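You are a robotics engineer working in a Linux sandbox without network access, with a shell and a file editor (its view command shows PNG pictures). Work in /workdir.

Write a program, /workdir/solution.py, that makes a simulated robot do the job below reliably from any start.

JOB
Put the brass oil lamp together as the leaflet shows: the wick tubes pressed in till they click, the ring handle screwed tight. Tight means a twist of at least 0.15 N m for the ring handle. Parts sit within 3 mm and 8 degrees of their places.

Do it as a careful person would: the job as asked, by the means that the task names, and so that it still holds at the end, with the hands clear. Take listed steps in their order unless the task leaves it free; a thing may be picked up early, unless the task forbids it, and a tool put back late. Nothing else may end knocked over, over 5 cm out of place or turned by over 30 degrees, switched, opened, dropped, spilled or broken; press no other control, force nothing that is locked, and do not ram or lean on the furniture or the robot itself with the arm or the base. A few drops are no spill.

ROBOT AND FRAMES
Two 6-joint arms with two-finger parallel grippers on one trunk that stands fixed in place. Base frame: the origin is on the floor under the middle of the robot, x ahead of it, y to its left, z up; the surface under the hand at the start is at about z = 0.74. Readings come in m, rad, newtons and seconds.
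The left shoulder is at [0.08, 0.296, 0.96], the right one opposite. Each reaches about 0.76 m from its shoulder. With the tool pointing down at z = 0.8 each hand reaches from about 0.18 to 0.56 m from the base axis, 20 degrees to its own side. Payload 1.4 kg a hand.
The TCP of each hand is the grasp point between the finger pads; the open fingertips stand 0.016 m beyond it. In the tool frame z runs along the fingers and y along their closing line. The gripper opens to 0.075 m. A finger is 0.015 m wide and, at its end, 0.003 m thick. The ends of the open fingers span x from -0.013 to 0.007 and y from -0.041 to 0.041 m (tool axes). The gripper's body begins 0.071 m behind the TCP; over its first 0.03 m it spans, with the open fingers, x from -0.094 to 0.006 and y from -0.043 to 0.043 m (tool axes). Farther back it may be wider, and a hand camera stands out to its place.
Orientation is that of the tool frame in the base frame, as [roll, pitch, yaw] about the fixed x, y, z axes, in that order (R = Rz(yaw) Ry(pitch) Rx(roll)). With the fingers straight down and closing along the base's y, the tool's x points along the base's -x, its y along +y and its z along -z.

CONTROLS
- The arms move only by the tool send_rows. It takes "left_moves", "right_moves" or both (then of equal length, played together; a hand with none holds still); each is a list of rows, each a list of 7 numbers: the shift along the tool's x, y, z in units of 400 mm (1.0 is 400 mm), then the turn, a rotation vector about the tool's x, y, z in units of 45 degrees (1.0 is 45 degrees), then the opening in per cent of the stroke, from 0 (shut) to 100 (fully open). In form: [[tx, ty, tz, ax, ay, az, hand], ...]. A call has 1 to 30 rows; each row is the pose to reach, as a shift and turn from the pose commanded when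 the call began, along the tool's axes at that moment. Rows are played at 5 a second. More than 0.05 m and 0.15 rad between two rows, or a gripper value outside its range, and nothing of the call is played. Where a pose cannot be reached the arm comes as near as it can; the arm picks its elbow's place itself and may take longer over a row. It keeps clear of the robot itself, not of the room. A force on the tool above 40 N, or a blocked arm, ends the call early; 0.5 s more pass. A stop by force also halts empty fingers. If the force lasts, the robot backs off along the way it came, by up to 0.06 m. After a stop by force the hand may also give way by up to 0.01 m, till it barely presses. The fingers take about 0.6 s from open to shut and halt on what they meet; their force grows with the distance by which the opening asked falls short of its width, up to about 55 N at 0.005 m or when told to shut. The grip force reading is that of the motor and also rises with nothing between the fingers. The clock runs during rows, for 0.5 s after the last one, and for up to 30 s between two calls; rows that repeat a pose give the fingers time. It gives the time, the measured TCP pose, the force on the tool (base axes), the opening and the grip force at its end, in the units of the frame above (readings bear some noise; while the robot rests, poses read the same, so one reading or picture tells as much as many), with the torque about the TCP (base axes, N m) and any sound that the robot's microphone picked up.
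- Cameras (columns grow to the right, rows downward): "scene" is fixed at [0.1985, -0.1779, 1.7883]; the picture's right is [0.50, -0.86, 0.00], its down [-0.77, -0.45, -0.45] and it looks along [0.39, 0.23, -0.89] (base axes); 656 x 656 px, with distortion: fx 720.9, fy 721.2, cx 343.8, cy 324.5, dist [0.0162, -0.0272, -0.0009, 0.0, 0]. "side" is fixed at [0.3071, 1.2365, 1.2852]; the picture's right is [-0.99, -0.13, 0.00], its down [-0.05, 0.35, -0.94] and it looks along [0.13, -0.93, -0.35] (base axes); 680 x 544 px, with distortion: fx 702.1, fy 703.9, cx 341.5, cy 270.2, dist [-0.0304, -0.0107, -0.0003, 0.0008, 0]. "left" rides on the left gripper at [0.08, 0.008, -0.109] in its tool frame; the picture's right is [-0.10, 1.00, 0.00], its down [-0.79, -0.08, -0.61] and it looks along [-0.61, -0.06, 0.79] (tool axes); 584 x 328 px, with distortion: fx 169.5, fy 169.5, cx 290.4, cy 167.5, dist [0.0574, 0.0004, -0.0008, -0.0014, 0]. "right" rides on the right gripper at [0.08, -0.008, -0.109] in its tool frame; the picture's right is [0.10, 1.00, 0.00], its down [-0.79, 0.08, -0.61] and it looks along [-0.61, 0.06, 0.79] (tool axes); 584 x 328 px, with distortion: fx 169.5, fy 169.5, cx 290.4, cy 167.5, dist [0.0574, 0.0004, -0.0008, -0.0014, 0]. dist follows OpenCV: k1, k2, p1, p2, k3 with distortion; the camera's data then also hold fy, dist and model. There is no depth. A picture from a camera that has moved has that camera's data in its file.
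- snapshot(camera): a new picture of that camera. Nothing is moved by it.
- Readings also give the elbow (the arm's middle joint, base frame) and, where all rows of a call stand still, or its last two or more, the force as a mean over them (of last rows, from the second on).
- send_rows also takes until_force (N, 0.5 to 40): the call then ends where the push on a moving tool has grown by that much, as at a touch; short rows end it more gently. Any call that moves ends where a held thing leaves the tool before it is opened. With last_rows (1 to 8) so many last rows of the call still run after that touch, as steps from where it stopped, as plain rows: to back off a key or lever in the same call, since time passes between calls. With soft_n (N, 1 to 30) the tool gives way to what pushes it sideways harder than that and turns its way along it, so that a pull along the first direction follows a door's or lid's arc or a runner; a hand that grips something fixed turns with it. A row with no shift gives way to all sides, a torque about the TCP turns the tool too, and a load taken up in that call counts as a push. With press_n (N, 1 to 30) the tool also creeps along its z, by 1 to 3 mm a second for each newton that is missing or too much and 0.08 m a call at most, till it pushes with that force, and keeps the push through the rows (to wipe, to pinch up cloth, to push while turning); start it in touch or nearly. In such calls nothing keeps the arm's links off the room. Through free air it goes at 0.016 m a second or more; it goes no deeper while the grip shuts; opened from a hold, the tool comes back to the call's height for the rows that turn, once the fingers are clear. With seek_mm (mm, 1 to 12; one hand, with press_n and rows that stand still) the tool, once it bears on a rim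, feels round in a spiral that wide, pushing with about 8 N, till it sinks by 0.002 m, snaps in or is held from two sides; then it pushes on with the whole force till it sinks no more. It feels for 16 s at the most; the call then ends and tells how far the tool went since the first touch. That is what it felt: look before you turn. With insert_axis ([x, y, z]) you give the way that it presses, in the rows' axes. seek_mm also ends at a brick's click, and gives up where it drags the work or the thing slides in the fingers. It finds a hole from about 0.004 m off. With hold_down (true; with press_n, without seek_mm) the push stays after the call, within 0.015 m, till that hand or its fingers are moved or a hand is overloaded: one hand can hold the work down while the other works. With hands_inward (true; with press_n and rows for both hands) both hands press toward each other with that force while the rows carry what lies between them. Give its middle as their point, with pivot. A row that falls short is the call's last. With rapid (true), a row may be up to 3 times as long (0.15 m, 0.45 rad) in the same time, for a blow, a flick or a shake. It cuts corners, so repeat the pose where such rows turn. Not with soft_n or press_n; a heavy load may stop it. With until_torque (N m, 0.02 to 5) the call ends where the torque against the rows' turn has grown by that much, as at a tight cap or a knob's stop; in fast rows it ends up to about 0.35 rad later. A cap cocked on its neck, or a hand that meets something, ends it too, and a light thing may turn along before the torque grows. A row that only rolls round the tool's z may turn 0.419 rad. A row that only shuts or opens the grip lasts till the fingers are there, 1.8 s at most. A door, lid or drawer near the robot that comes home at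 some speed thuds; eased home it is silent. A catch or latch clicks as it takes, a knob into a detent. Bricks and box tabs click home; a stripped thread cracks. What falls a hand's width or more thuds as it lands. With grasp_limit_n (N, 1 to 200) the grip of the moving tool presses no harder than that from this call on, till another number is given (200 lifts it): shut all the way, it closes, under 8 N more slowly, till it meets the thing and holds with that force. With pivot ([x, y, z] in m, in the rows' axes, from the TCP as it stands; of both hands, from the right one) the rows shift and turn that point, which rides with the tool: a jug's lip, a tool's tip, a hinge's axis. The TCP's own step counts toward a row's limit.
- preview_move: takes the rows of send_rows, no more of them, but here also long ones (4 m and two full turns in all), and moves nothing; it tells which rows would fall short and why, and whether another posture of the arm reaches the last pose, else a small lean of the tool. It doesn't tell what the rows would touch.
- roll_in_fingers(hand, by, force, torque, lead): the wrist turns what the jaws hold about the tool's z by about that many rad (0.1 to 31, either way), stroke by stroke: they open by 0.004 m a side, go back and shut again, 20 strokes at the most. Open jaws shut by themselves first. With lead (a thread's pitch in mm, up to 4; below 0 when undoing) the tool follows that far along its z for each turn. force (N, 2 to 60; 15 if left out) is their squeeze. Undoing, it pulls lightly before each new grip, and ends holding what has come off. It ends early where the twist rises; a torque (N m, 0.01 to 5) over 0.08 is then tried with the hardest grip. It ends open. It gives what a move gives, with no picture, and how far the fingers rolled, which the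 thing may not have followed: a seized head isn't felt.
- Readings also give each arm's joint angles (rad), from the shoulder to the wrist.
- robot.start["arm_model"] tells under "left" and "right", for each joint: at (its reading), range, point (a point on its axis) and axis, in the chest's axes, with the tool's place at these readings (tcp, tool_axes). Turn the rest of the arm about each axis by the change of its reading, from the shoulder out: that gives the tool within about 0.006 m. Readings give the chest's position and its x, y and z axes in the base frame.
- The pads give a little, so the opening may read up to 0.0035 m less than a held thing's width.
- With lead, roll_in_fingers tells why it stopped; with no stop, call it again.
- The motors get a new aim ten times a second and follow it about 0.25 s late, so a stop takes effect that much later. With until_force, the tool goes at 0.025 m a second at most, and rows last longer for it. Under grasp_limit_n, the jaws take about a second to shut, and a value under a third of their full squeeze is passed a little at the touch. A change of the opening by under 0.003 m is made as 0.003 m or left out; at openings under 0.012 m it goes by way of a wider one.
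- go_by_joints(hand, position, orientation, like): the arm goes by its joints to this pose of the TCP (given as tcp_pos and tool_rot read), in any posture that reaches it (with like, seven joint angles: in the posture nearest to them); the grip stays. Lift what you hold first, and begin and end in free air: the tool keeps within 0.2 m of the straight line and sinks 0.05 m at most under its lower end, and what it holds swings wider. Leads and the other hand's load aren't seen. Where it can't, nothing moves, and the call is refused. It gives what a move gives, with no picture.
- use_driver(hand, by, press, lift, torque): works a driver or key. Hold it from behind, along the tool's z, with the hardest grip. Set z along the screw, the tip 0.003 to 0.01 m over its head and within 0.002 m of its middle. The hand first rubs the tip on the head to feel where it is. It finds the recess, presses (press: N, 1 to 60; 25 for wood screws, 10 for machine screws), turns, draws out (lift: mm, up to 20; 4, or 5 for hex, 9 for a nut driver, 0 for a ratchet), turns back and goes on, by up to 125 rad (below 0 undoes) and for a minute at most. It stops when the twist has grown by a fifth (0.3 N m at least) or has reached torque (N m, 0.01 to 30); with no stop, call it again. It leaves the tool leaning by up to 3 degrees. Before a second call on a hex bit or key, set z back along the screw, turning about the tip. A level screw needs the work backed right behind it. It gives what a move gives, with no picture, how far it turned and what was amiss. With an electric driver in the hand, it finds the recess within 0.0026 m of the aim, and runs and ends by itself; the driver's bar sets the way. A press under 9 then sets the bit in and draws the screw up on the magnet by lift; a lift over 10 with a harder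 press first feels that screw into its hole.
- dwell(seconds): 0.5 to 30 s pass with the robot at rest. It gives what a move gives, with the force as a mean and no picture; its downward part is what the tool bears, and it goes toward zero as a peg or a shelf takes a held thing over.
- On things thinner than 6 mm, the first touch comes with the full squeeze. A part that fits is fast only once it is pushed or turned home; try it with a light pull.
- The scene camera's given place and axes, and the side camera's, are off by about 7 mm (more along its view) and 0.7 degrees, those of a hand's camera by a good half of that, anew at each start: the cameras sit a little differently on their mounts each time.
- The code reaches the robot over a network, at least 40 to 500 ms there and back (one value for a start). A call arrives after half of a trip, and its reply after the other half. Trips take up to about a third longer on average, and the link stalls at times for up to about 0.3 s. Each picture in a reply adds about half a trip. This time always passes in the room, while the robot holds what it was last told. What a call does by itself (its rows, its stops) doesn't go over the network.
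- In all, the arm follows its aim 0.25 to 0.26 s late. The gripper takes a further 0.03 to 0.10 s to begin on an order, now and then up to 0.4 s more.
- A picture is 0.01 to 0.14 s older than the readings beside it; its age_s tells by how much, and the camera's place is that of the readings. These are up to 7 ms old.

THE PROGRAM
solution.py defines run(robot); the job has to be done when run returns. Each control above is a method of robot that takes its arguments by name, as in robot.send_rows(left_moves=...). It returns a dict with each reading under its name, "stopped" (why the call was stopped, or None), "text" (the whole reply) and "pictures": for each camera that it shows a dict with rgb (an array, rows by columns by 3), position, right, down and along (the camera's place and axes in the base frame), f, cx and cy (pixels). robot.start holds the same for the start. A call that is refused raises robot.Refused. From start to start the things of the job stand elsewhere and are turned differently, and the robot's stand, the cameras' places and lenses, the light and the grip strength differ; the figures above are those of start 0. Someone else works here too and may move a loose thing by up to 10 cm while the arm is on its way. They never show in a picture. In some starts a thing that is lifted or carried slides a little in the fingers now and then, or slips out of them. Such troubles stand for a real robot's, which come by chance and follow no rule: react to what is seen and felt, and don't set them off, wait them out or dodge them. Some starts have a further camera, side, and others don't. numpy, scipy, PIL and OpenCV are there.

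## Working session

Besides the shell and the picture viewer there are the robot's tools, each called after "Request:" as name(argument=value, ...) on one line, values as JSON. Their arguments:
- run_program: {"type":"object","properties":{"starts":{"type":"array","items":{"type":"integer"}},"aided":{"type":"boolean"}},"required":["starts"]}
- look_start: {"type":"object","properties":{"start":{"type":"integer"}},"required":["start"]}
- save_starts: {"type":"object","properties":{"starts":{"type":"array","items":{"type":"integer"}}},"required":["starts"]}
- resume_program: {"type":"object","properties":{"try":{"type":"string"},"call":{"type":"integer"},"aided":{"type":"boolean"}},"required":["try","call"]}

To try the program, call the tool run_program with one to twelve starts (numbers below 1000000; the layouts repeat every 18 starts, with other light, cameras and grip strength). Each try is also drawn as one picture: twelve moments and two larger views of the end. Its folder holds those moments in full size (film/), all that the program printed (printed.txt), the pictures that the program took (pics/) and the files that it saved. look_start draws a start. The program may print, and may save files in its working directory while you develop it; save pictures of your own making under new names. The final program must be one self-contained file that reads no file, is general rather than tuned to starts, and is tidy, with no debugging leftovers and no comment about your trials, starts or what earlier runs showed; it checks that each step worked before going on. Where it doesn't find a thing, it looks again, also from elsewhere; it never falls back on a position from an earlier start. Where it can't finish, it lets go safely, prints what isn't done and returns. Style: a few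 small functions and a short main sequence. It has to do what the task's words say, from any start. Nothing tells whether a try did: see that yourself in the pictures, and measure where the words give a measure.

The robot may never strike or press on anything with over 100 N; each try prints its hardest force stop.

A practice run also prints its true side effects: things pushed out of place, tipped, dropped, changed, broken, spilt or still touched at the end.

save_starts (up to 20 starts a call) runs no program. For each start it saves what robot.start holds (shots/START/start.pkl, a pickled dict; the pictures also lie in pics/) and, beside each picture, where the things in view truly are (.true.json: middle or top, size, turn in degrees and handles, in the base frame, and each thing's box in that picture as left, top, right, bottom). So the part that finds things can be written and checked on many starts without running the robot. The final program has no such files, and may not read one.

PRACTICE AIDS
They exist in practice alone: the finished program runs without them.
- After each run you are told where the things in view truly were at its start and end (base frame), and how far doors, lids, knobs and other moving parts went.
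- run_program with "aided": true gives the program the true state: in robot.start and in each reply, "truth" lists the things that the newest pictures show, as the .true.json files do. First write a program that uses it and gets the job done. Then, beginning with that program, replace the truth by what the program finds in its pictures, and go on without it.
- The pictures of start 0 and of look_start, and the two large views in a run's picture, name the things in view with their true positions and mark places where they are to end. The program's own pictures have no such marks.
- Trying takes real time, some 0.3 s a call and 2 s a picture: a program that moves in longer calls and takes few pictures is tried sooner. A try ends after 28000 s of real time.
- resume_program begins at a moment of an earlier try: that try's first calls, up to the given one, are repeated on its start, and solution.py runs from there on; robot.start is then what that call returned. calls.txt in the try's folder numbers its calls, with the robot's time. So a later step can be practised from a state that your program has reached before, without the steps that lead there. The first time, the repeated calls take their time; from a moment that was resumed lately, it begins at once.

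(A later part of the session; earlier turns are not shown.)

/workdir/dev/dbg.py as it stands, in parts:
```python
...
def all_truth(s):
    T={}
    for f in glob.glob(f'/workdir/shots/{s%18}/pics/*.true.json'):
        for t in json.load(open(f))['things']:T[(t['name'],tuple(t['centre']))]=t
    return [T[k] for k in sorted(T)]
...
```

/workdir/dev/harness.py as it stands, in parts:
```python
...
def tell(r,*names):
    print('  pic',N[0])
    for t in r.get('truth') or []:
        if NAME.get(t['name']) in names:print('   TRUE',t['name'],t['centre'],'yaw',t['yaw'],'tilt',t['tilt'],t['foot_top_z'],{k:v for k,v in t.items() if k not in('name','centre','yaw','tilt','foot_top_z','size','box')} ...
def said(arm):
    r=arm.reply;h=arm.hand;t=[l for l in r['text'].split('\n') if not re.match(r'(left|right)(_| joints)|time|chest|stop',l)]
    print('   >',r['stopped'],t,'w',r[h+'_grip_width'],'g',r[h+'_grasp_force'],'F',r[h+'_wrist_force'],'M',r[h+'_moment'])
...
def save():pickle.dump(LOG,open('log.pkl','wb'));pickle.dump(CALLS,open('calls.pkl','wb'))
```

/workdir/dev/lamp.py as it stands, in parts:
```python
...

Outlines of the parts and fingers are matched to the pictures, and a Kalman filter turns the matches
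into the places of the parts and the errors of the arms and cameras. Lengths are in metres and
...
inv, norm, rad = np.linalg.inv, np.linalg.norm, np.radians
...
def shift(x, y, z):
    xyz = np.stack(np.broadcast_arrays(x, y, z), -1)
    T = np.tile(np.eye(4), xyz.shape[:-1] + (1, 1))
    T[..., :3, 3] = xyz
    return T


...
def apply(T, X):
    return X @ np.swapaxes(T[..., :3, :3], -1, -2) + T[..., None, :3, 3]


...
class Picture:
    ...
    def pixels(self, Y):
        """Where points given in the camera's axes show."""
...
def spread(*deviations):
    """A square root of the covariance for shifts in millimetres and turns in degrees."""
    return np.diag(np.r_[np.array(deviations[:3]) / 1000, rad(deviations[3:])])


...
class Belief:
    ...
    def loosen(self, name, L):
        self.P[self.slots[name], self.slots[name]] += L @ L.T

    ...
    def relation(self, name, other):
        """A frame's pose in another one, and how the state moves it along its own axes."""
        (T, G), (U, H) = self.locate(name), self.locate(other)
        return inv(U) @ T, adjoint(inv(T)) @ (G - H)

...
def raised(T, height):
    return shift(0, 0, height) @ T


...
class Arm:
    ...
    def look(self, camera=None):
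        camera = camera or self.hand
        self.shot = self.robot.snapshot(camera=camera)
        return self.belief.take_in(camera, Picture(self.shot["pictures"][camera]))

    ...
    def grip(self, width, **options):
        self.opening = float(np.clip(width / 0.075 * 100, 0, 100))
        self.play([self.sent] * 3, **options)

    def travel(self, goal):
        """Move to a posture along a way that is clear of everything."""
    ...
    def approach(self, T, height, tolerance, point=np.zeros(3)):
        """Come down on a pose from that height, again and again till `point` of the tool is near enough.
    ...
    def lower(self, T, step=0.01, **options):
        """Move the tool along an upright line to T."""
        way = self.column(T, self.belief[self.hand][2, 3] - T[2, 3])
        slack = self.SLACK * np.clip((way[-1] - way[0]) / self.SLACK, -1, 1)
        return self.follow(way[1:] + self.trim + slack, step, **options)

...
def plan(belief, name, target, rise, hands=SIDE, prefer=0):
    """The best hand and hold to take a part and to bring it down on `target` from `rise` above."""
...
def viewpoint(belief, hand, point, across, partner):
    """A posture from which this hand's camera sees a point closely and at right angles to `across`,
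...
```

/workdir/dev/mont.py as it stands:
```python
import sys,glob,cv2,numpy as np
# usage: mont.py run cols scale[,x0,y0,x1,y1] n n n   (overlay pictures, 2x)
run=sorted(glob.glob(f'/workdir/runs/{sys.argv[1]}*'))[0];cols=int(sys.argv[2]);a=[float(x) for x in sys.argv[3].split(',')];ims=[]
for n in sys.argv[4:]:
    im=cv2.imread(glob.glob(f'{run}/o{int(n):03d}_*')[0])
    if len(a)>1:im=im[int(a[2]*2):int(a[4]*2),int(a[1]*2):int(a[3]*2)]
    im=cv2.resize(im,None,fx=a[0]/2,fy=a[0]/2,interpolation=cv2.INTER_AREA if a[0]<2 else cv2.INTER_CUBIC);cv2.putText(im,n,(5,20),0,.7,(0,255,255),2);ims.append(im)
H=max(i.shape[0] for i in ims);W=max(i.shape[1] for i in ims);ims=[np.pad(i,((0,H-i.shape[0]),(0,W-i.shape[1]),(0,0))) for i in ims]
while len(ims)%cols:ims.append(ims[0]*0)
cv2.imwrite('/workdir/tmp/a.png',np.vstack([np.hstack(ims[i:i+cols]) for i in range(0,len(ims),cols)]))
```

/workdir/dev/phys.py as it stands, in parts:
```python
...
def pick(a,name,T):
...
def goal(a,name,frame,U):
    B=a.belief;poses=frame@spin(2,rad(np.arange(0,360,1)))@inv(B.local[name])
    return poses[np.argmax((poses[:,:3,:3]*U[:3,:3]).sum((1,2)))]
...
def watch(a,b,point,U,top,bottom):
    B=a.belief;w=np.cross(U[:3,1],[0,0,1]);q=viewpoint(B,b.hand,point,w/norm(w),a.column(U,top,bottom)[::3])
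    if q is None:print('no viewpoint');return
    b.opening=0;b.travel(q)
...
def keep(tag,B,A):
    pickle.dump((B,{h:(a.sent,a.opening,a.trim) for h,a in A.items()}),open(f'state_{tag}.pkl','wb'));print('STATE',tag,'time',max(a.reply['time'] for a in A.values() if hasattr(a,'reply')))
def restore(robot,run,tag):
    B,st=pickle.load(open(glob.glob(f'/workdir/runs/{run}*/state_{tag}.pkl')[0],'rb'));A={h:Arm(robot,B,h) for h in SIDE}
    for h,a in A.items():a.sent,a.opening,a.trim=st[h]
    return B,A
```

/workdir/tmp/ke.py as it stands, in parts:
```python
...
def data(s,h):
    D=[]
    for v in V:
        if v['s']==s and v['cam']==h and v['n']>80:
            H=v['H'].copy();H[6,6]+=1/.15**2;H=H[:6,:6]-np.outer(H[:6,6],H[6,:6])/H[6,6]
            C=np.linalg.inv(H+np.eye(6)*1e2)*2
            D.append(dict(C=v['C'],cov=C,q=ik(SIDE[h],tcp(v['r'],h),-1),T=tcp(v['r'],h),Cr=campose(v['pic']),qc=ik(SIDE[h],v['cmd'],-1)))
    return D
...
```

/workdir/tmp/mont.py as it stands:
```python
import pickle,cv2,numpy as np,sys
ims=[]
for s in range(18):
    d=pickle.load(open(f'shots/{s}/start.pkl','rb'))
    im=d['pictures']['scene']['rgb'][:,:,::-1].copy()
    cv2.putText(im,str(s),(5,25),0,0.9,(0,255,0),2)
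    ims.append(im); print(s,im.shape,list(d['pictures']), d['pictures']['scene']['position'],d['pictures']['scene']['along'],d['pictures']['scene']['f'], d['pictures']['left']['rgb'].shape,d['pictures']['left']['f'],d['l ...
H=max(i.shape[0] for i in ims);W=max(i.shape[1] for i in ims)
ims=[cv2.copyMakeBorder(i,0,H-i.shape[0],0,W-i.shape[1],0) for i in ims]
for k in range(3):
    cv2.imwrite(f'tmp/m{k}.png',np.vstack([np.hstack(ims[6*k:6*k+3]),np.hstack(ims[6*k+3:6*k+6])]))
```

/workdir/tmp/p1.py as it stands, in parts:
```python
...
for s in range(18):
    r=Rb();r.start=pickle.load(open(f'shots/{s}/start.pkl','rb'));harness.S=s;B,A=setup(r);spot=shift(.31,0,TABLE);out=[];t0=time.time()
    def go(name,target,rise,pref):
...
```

Request:
resume_program(try="019_start23", call=238, aided=true)

```text
start 23: the program ran to its end; ended at 493 s after 42 calls; force stops 0; side effects: none; picture: runs/020_start23/film.png
truly, at the start (base frame, m): lamp foot middle [0.563, 0.068, 0.837], turned 41.0 degrees; lamp stem middle [0.547, 0.253, 0.775], turned 57.0 degrees; oil font middle [0.348, 0.276, 0.768], turned -158.0 degrees; font cover middle [0.554, -0.271, 0.753], turned -57.0 degrees; wick tube middle [0.47, 0.2, 0.749], turned -108.0 degrees; wick tube middle [0.39, 0.12, 0.749], turned -34.0 degrees; wick tube middle [0.434, 0.054, 0.749], turned 22.0 degrees; ring handle middle [0.6, -0.198, 0.755], turned -62.0 degrees; parts board middle [0.524, -0.147, 0.753], turned -64.0 degrees
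truly, at the end (base frame, m): lamp foot middle [0.334, 0.0, 0.837], turned -4.0 degrees; lamp stem middle [0.333, 0.0, 0.81], turned 47.0 degrees; oil font middle [0.349, -0.001, 0.873], turned 88.0 degrees; font cover middle [0.334, 0.0, 0.913], turned -18.0 degrees; wick tube middle [0.306, 0.053, 0.899], turned 65.0 degrees; wick tube middle [0.39, 0.12, 0.749], turned -34.0 degrees; wick tube middle [0.434, 0.054, 0.749], turned 22.0 degrees; ring handle middle [0.6, -0.198, 0.755], turned -62.0 degrees
===== cover -1.19 right -30
   > None [] w 0.0484 g 51.2 F [-5.4, 0.7, 3.8] M [-0.05, 0.08, 0.02]
  lifted [ 0.3845 -1.2862 39.9739] [0.13, 0.16, -2.04]
  pic 3
   TRUE font cover [0.65, -0.299, 0.792] yaw -68.0 tilt 0 [0.779, 0.805] 
 est [ 0.6493 -0.3051  0.7802] [-0.0164  0.0052  0.9999] moved in hand [-1.1  0.1 -2.3  0.  -0.4 -0.2]
  off [-0.0321  0.5752  4.2803]
   > None [] w 0.0484 g 50.8 F [2.5, 2.0, 0.9] M [-0.1, 0.05, -0.07]
  pic 8
   TRUE lamp foot [0.334, 0.0, 0.837] yaw -4.0 tilt 0 [0.74, 0.934] 
   TRUE font cover [0.334, -0.001, 0.934] yaw -18.0 tilt 1 [0.921, 0.947] 
  off [  0.5076   1.2011 -11.8564]
   > None [] w 0.0484 g 51.2 F [0.2, -0.4, 7.6] M [-0.08, -0.14, 0.01]
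  pic 10
   TRUE font cover [0.334, 0.0, 0.914] yaw -18.0 tilt 0 [0.901, 0.926] 
  off [  0.627    1.9435 -32.9983]
  pic 12
   TRUE lamp foot [0.334, 0.0, 0.837] yaw -4.0 tilt 0 [0.74, 0.934] 
   TRUE font cover [0.334, 0.0, 0.913] yaw -18.0 tilt 0 [0.901, 0.926] 
 local [  0.3981   0.6228 161.584 ] [-0.027  -0.0037  0.9996]
  pic 13
   TRUE lamp foot [0.334, 0.0, 0.837] yaw -4.0 tilt 0 [0.74, 0.934] 
   TRUE font cover [0.334, 0.0, 0.913] yaw -18.0 tilt 0 [0.901, 0.926] 
STATE cover time 493.2
```

```bash
cd /workdir && tail -1 runs/020_start23/calls.txt
cat > solution.py <<'EOF'
import sys;sys.path.insert(0,'/workdir/dev')
from phys import *
def run(robot):
  try:
    B,A=restore(robot,'020','cover');a,b=A['right'],A['left']
    a.grip(.04)
    for k in range(4):
        c=apply(B['ring'],np.array([[0,0,.03]]))[0];t=k*np.pi/4
        q=viewpoint(B,'right',c,np.array([np.cos(t),np.sin(t),0]),[b.joints])
        if q is not None:a.travel(q);a.look()
    p=plan(B,'ring',B['foot']@shift(0,0,.19),.03,prefer=60);print(p)
    sc,h,T,U,lean=p;a=A[h];b=A[PARTNER[h]];name='ring';mouth=shift(0,0,.194)
    pick(a,name,T);top=lambda:goal(a,name,B['foot']@mouth,U);off=lambda:(inv(mouth)@B.relation(name,'foot')[0])[:3,3]
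    a.travel(B.aim(h,raised(top(),.03)));a.look()
    watch(a,b,(B['foot']@mouth)[:3,3],top(),.02,-.008);b.look()
    for n in range(3):
        a.approach(raised(top(),.005),.025,.0008,B.local[name][:3,3]);a.look();b.look();print('  off',off()*1000)
        if norm(off()[:2])<.001:break
    a.lower(raised(top(),-.012),.004);said(a);B.loosen(name,spread(.5,.5,.5,1,1,1));b.look();tell(b.shot,'foot','ring');print('  off',off()*1000)
    keep('ring',B,A)
  finally: save()
EOF
```

```text
280 493.2 s send_rows
```

Request:
resume_program(try="020_start23", call=280, aided=true)

```text
start 23: the program crashed; ended at 518 s after 9 calls; force stops 0; side effects: none; picture: runs/021_start23/film.png
truly, at the start (base frame, m): lamp foot middle [0.563, 0.068, 0.837], turned 41.0 degrees; lamp stem middle [0.547, 0.253, 0.775], turned 57.0 degrees; oil font middle [0.348, 0.276, 0.768], turned -158.0 degrees; font cover middle [0.554, -0.271, 0.753], turned -57.0 degrees; wick tube middle [0.47, 0.2, 0.749], turned -108.0 degrees; wick tube middle [0.39, 0.12, 0.749], turned -34.0 degrees; wick tube middle [0.434, 0.054, 0.749], turned 22.0 degrees; ring handle middle [0.6, -0.198, 0.755], turned -62.0 degrees; parts board middle [0.524, -0.147, 0.753], turned -64.0 degrees
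truly, at the end (base frame, m): lamp foot middle [0.334, 0.0, 0.837], turned -4.0 degrees; lamp stem middle [0.333, 0.0, 0.81], turned 47.0 degrees; oil font middle [0.349, -0.001, 0.873], turned 88.0 degrees; font cover middle [0.334, 0.0, 0.913], turned -20.0 degrees; wick tube middle [0.306, 0.053, 0.899], turned 65.0 degrees; wick tube middle [0.39, 0.12, 0.749], turned -34.0 degrees; wick tube middle [0.434, 0.054, 0.749], turned 22.0 degrees; ring handle middle [0.6, -0.198, 0.755], turned -62.0 degrees; parts board middle [0.524, -0.147, 0.753], turned -64.0 degrees; oil jug middle [0.899, -0.426, 0.81], turned -60.0 degrees; leaflet middle [0.803, 0.117, 0.873], turned -91.0 degrees
None
Traceback (most recent call last):
  File "solution.py", line 12, in run
    sc,h,T,U,lean=p;a=A[h];b=A[PARTNER[h]];name='ring';mouth=shift(0,0,.194)
    ^^^^^^^^^^^^^
TypeError: cannot unpack non-iterable NoneType object
```

```bash
cd /workdir && cat runs/021_start23/pics.txt; python dev/mont.py 021 2 1.5 1 2 3 4
```

```text
 pic 1 right right:180/0.94/2.7 foot:45/0.96/1.7 ring:488/0.38/4.5 t2:44/0.68/0.3 t1:20/0.75/1.0
 pic 2 right right:180/0.98/2.7 ring:181/0.50/5.7
 pic 3 right right:180/0.89/2.3 ring:158/0.44/2.6
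 pic 4 right right:180/0.99/2.3 ring:264/0.32/1.8
```

View /workdir/tmp/a.png

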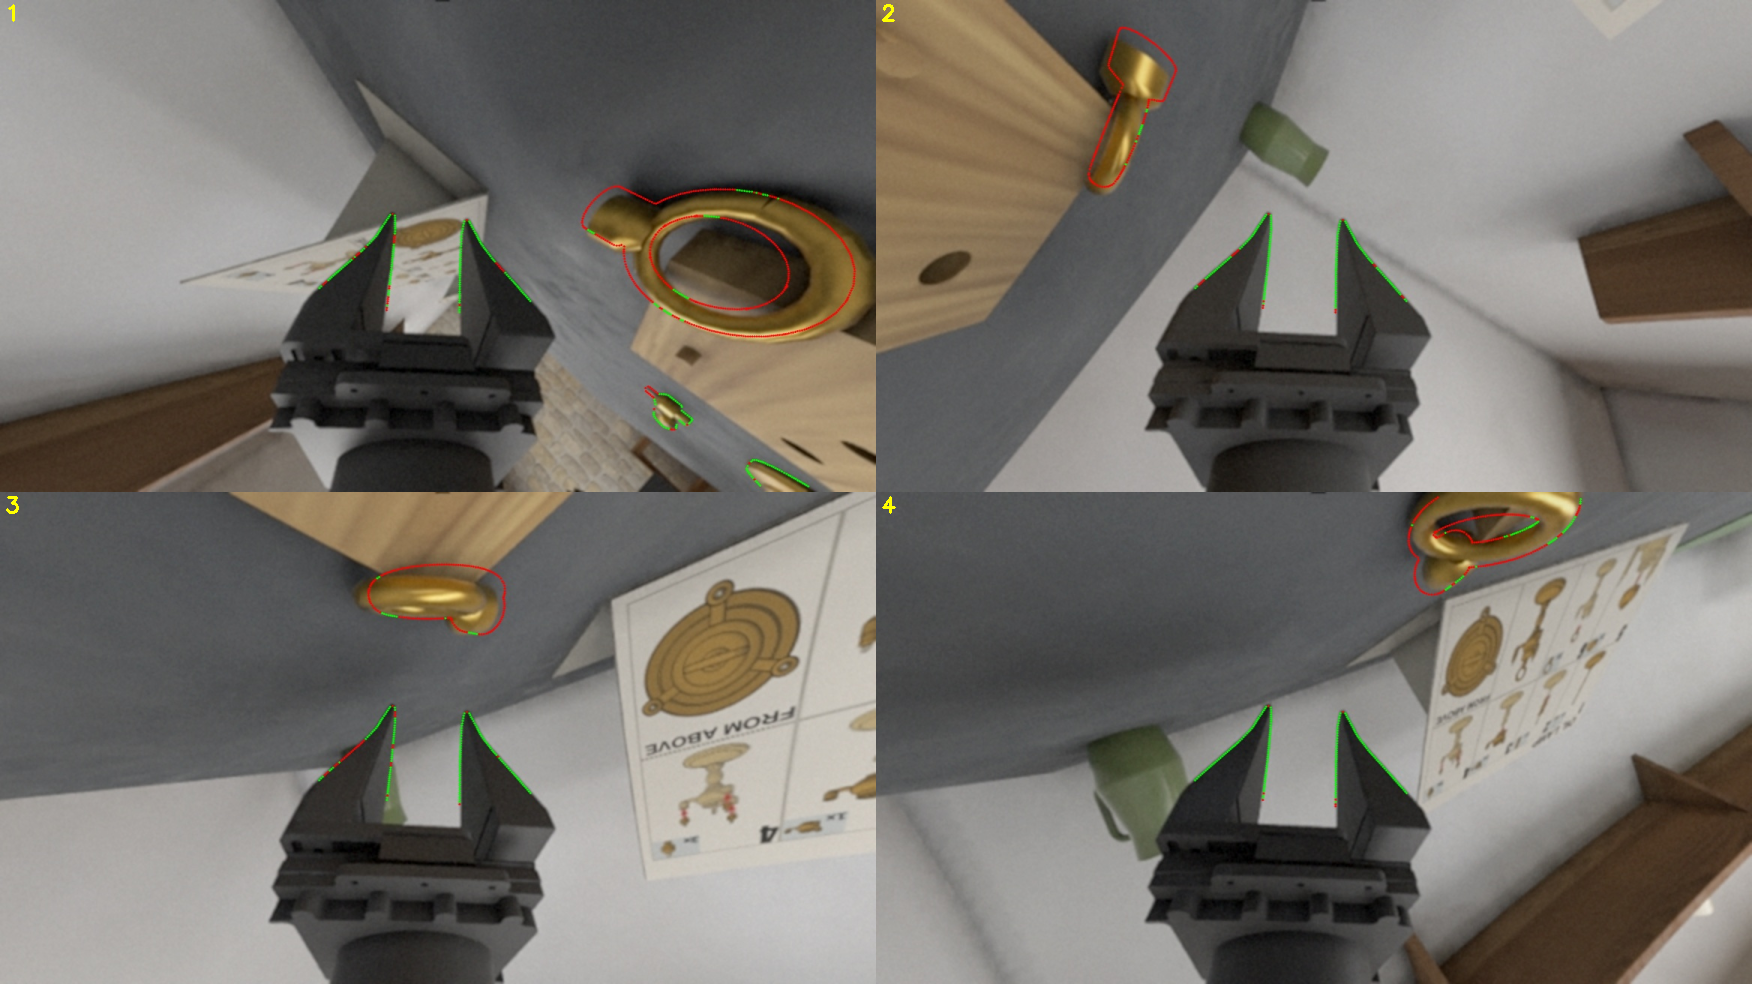

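```bash
cd /workdir && cat > tmp/r1.py <<'EOF'
import sys;sys.path.insert(0,'dev')
from dbg import *
ims=[]
for s in range(18):
    st=pickle.load(open(f'shots/{s}/start.pkl','rb'));t=[t for t in all_truth(s) if t['name']=='ring handle'][0]
    t2=[u for f in glob.glob(f'shots/{s+18}/pics/*.true.json') for u in json.load(open(f))['things'] if u['name']=='ring handle']
    print(s,t['centre'],t['yaw'],t['tilt'],t['foot_top_z'],'|',t2 and (t2[0]['centre'],t2[0]['yaw'],t2[0]['tilt']),list(st['pictures']))
    row=[]
    for cam in('scene','side'):
        if cam not in st['pictures']:
            st=pickle.load(open(f'shots/{s+18}/start.pkl','rb'))
        if cam not in st['pictures']:row.append(np.zeros((270,270,3),np.uint8));continue
        p=Picture(st['pictures'][cam]);u=p.pixels(apply(inv(p.pose),np.array([t['centre']])))[0]
        r=45 if cam=='scene' else 35
        c=cv2.getRectSubPix(np.ascontiguousarray(p.data['rgb'][:,:,::-1]),(2*r,2*r),tuple(u));row.append(cv2.resize(c,(270,270),interpolation=cv2.INTER_CUBIC))
    im=np.hstack(row);cv2.putText(im,str(s),(5,20),0,.7,(0,255,255),2);ims.append(im)
cv2.imwrite('tmp/a.png',np.vstack([np.hstack(ims[i:i+3]) for i in range(0,18,3)]))
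EOF
python tmp/r1.py
```

```text
0 [0.603, -0.353, 0.756] -51.0 117 [0.732, 0.781] | ([0.603, -0.353, 0.756], -51.0, 117) ['scene', 'right', 'left', 'side']
1 [0.457, -0.139, 0.748] -133.0 98 [0.732, 0.764] | ([0.457, -0.139, 0.748], -133.0, 98) ['scene', 'right', 'left', 'side']
2 [0.38, -0.394, 0.748] 27.0 98 [0.732, 0.764] | ([0.38, -0.394, 0.748], 27.0, 98) ['scene', 'right', 'left', 'side']
3 [0.563, -0.093, 0.766] -106.0 98 [0.75, 0.782] | ([0.563, -0.093, 0.766], -106.0, 98) ['scene', 'right', 'left', 'side']
4 [0.504, -0.113, 0.754] -49.0 84 [0.728, 0.781] | ([0.504, -0.113, 0.754], -49.0, 84) ['scene', 'right', 'left', 'side']
5 [0.6, -0.198, 0.755] -62.0 83 [0.727, 0.783] | ([0.6, -0.198, 0.755], -62.0, 83) ['scene', 'right', 'left', 'side']
6 [0.362, -0.216, 0.748] -126.0 98 [0.732, 0.764] | ([0.362, -0.216, 0.748], -126.0, 98) ['scene', 'right', 'left', 'side']
7 [0.561, -0.146, 0.748] 143.0 98 [0.732, 0.764] | ([0.561, -0.146, 0.748], 143.0, 98) ['scene', 'right', 'left', 'side']
8 [0.438, -0.375, 0.762] -95.0 109 [0.74, 0.785] | ([0.438, -0.375, 0.762], -95.0, 109) ['scene', 'right', 'left', 'side']
9 [0.562, -0.215, 0.748] 45.0 98 [0.732, 0.764] | ([0.562, -0.215, 0.748], 45.0, 98) ['scene', 'right', 'left', 'side']
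10 [0.481, -0.233, 0.748] -17.0 98 [0.732, 0.764] | ([0.481, -0.233, 0.748], -17.0, 98) ['scene', 'right', 'left', 'side']
11 [0.57, -0.088, 0.759] -143.0 118 [0.727, 0.791] | ([0.57, -0.088, 0.759], -143.0, 118) ['scene', 'right', 'left', 'side']
12 [0.472, -0.127, 0.758] -101.0 119 [0.729, 0.788] | ([0.472, -0.127, 0.758], -101.0, 119) ['scene', 'right', 'left', 'side']
13 [0.413, -0.307, 0.748] 102.0 98 [0.732, 0.764] | ([0.413, -0.307, 0.748], 102.0, 98) ['scene', 'right', 'left', 'side']
14 [0.308, -0.375, 0.762] -106.0 90 [0.751, 0.773] | ([0.308, -0.375, 0.762], -106.0, 90) ['scene', 'right', 'left', 'side']
15 [0.342, -0.204, 0.748] -171.0 98 [0.732, 0.764] | ([0.342, -0.204, 0.748], -171.0, 98) ['scene', 'right', 'left', 'side']
16 [0.511, -0.482, 0.748] 46.0 98 [0.732, 0.764] | ([0.511, -0.482, 0.748], 46.0, 98) ['scene', 'right', 'left', 'side']
17 [0.578, -0.18, 0.748] 144.0 98 [0.732, 0.764] | ([0.578, -0.18, 0.748], 144.0, 98) ['scene', 'right', 'left', 'side']
```

View /workdir/tmp/a.png

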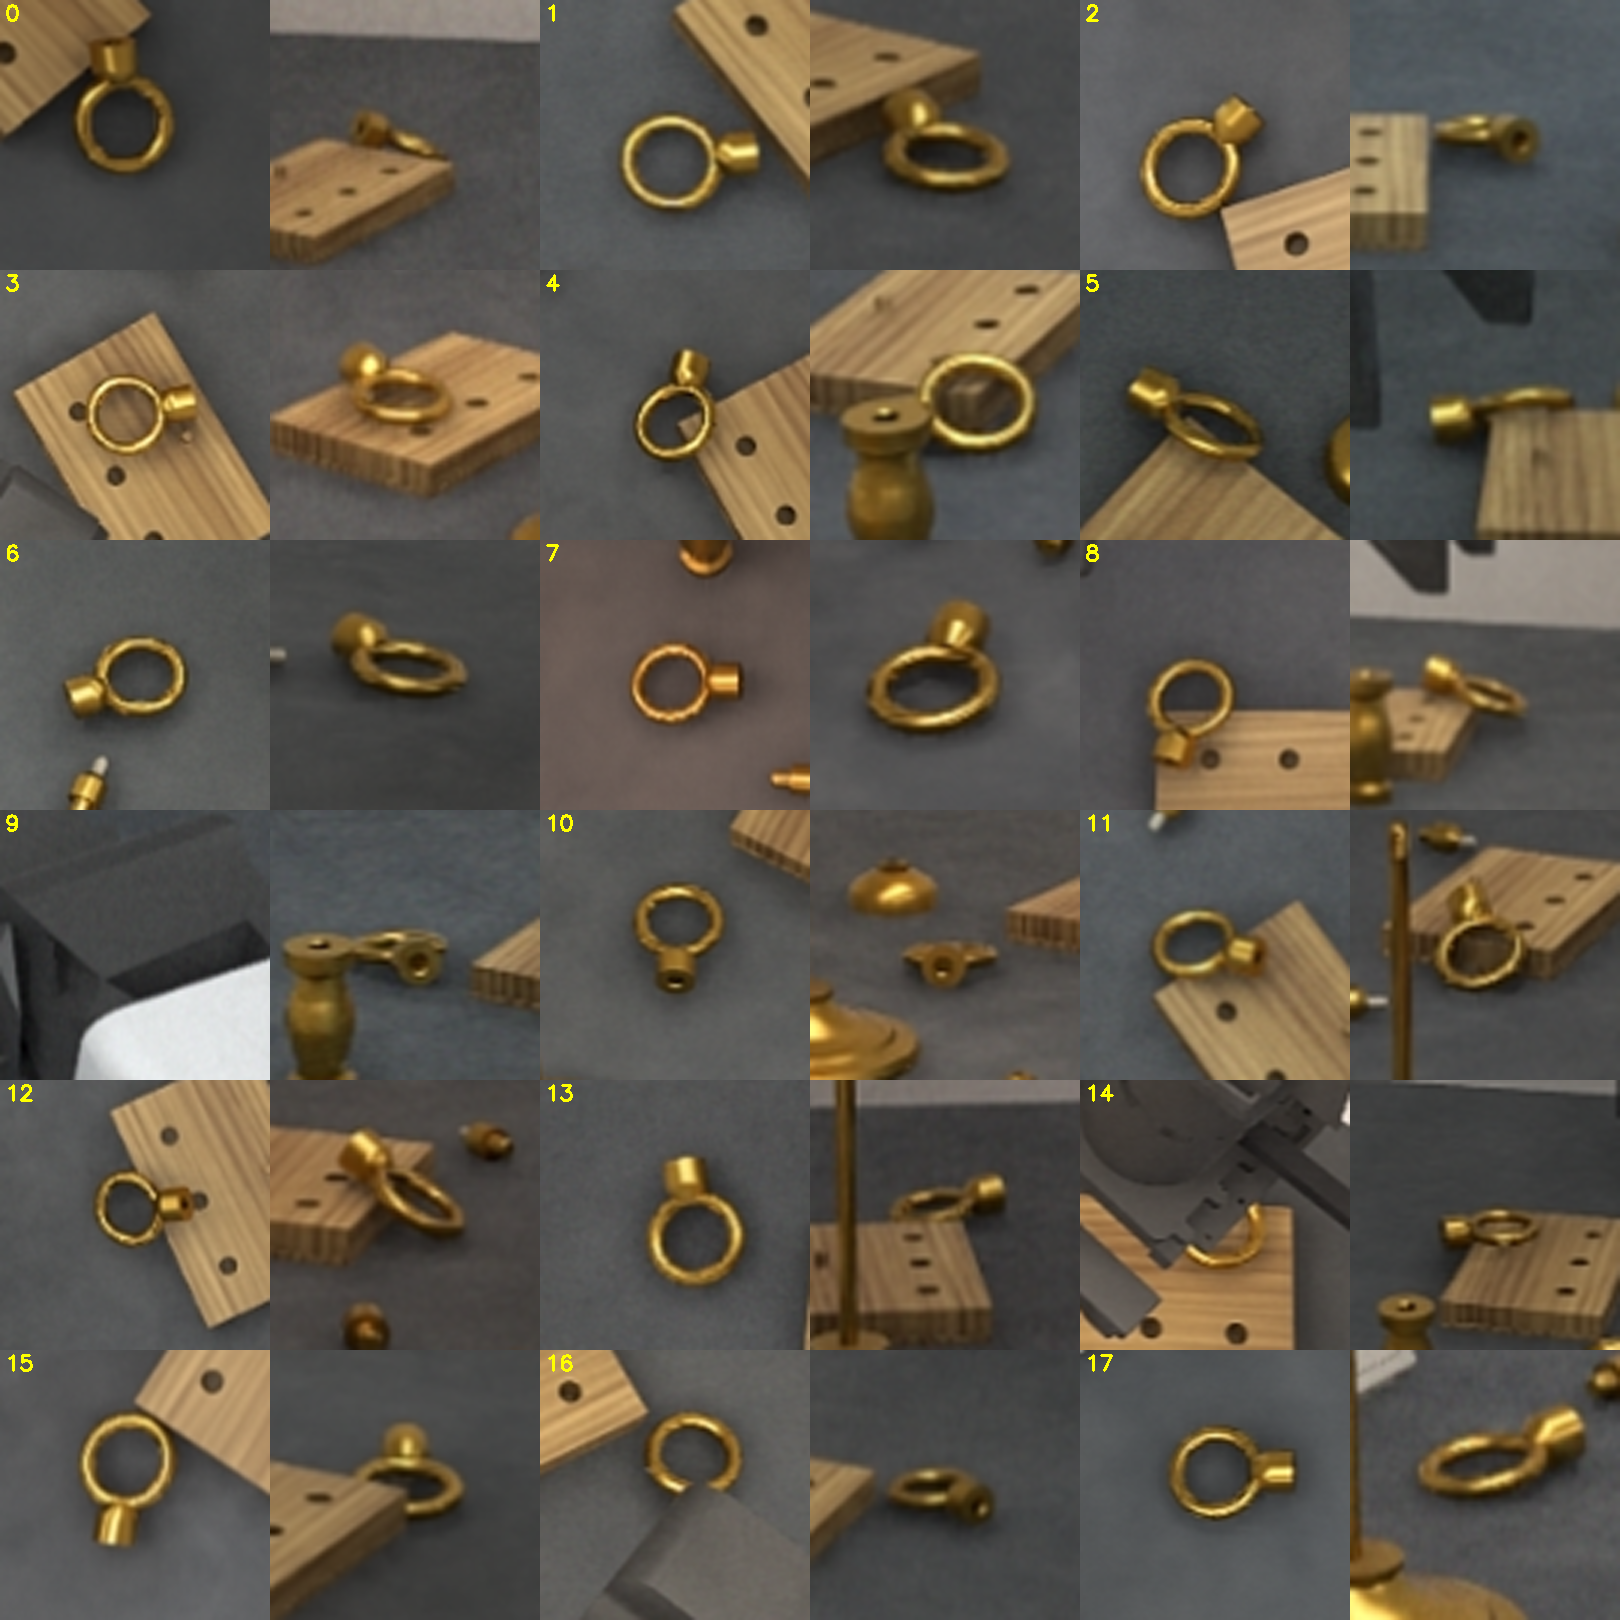

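```bash
cd /workdir
cat > tmp/s1.py <<'EOF'
import sys;sys.path.insert(0,'dev')
from dbg import *
ims=[]
for s in map(int,sys.argv[1:]):
    st=pickle.load(open(f'shots/{s}/start.pkl','rb'));im=cv2.resize(st['pictures']['scene']['rgb'][:,:,::-1],(330,330),interpolation=cv2.INTER_AREA);cv2.putText(im,str(s),(5,20),0,.7,(0,255,255),2);ims.append(im)
cv2.imwrite('tmp/a.png',np.vstack([np.hstack(ims[i:i+6]) for i in range(0,len(ims),6)]))
EOF
python tmp/s1.py $(seq 0 23)
```

```text
(no output)
```

View /workdir/tmp/a.png

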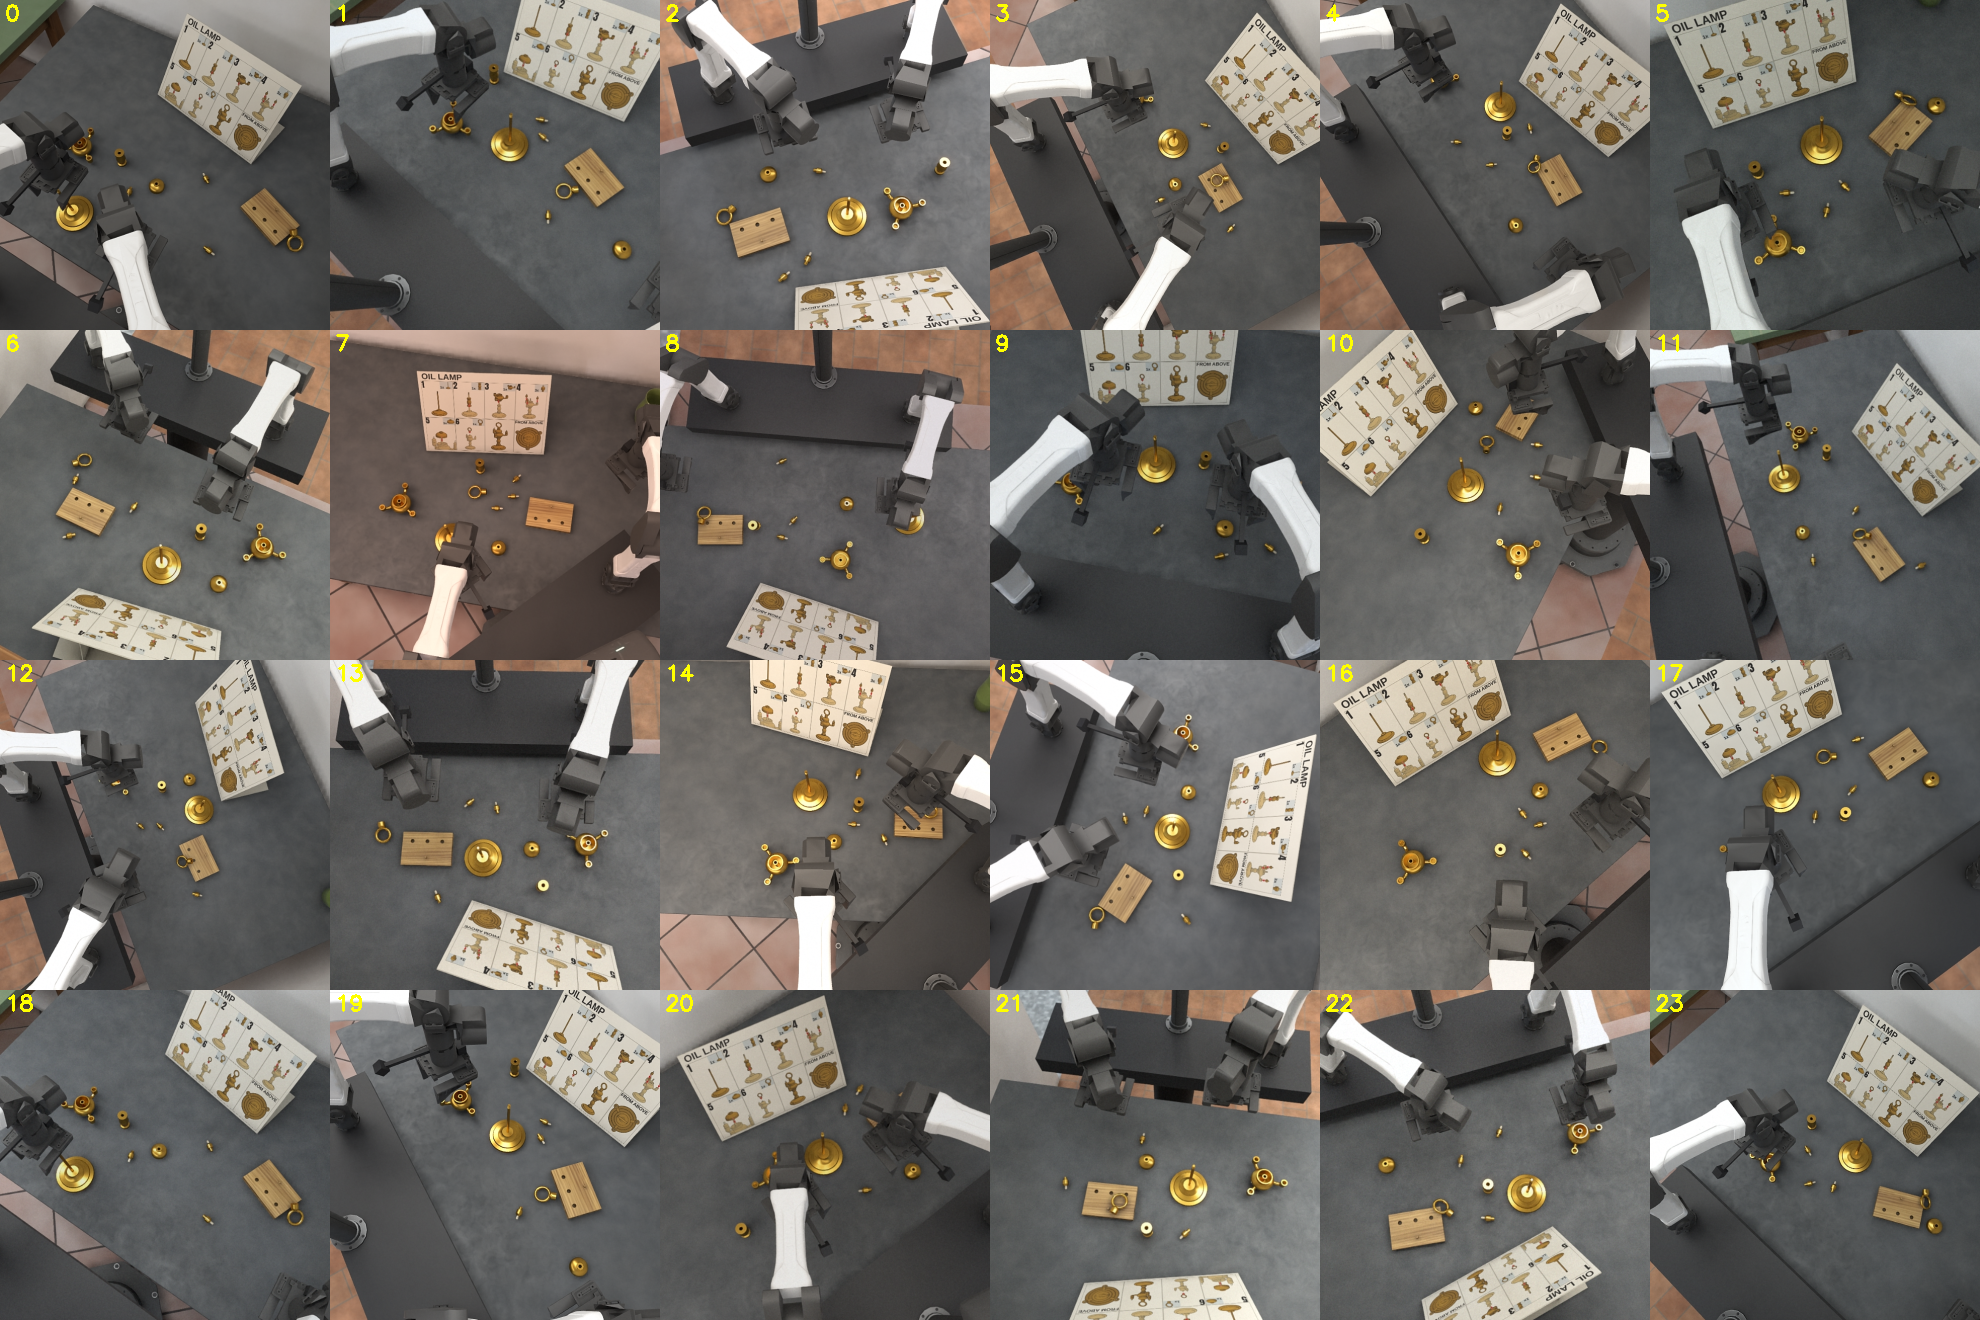

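```bash
cd /workdir && cat > tmp/r2.py <<'EOF'
import sys;sys.path.insert(0,'dev')
from dbg import *
ims=[]
for s in (0,3,4,5,8,11,12,21,22,26,29,30,7,25,32,36):
    st=pickle.load(open(f'shots/{s}/start.pkl','rb'));t=[t for t in all_truth(s) if t['name']=='ring handle'][0]
    p=Picture(st['pictures']['scene']);u=p.pixels(apply(inv(p.pose),np.array([t['centre']])))[0];r=45
    row=[cv2.resize(cv2.getRectSubPix(np.ascontiguousarray(np.clip(x,0,255).astype(np.uint8)),(2*r,2*r),tuple(u)),(200,200),interpolation=cv2.INTER_NEAREST) for x in(p.rgb[:,:,::-1],cv2.applyColorMap(np.clip(p.colour*300,0,255).astype(np.uint8),cv2.COLORMAP_JET),np.dstack([p.brass*255]*3))]
    im=np.hstack(row);cv2.putText(im,str(s),(5,20),0,.7,(0,255,255),2);ims.append(im)
ims+=[ims[0]*0]*2
cv2.imwrite('tmp/a.png',np.vstack([np.hstack(ims[i:i+3]) for i in range(0,18,3)]))
EOF
python tmp/r2.py
```

```text
(no output)
```

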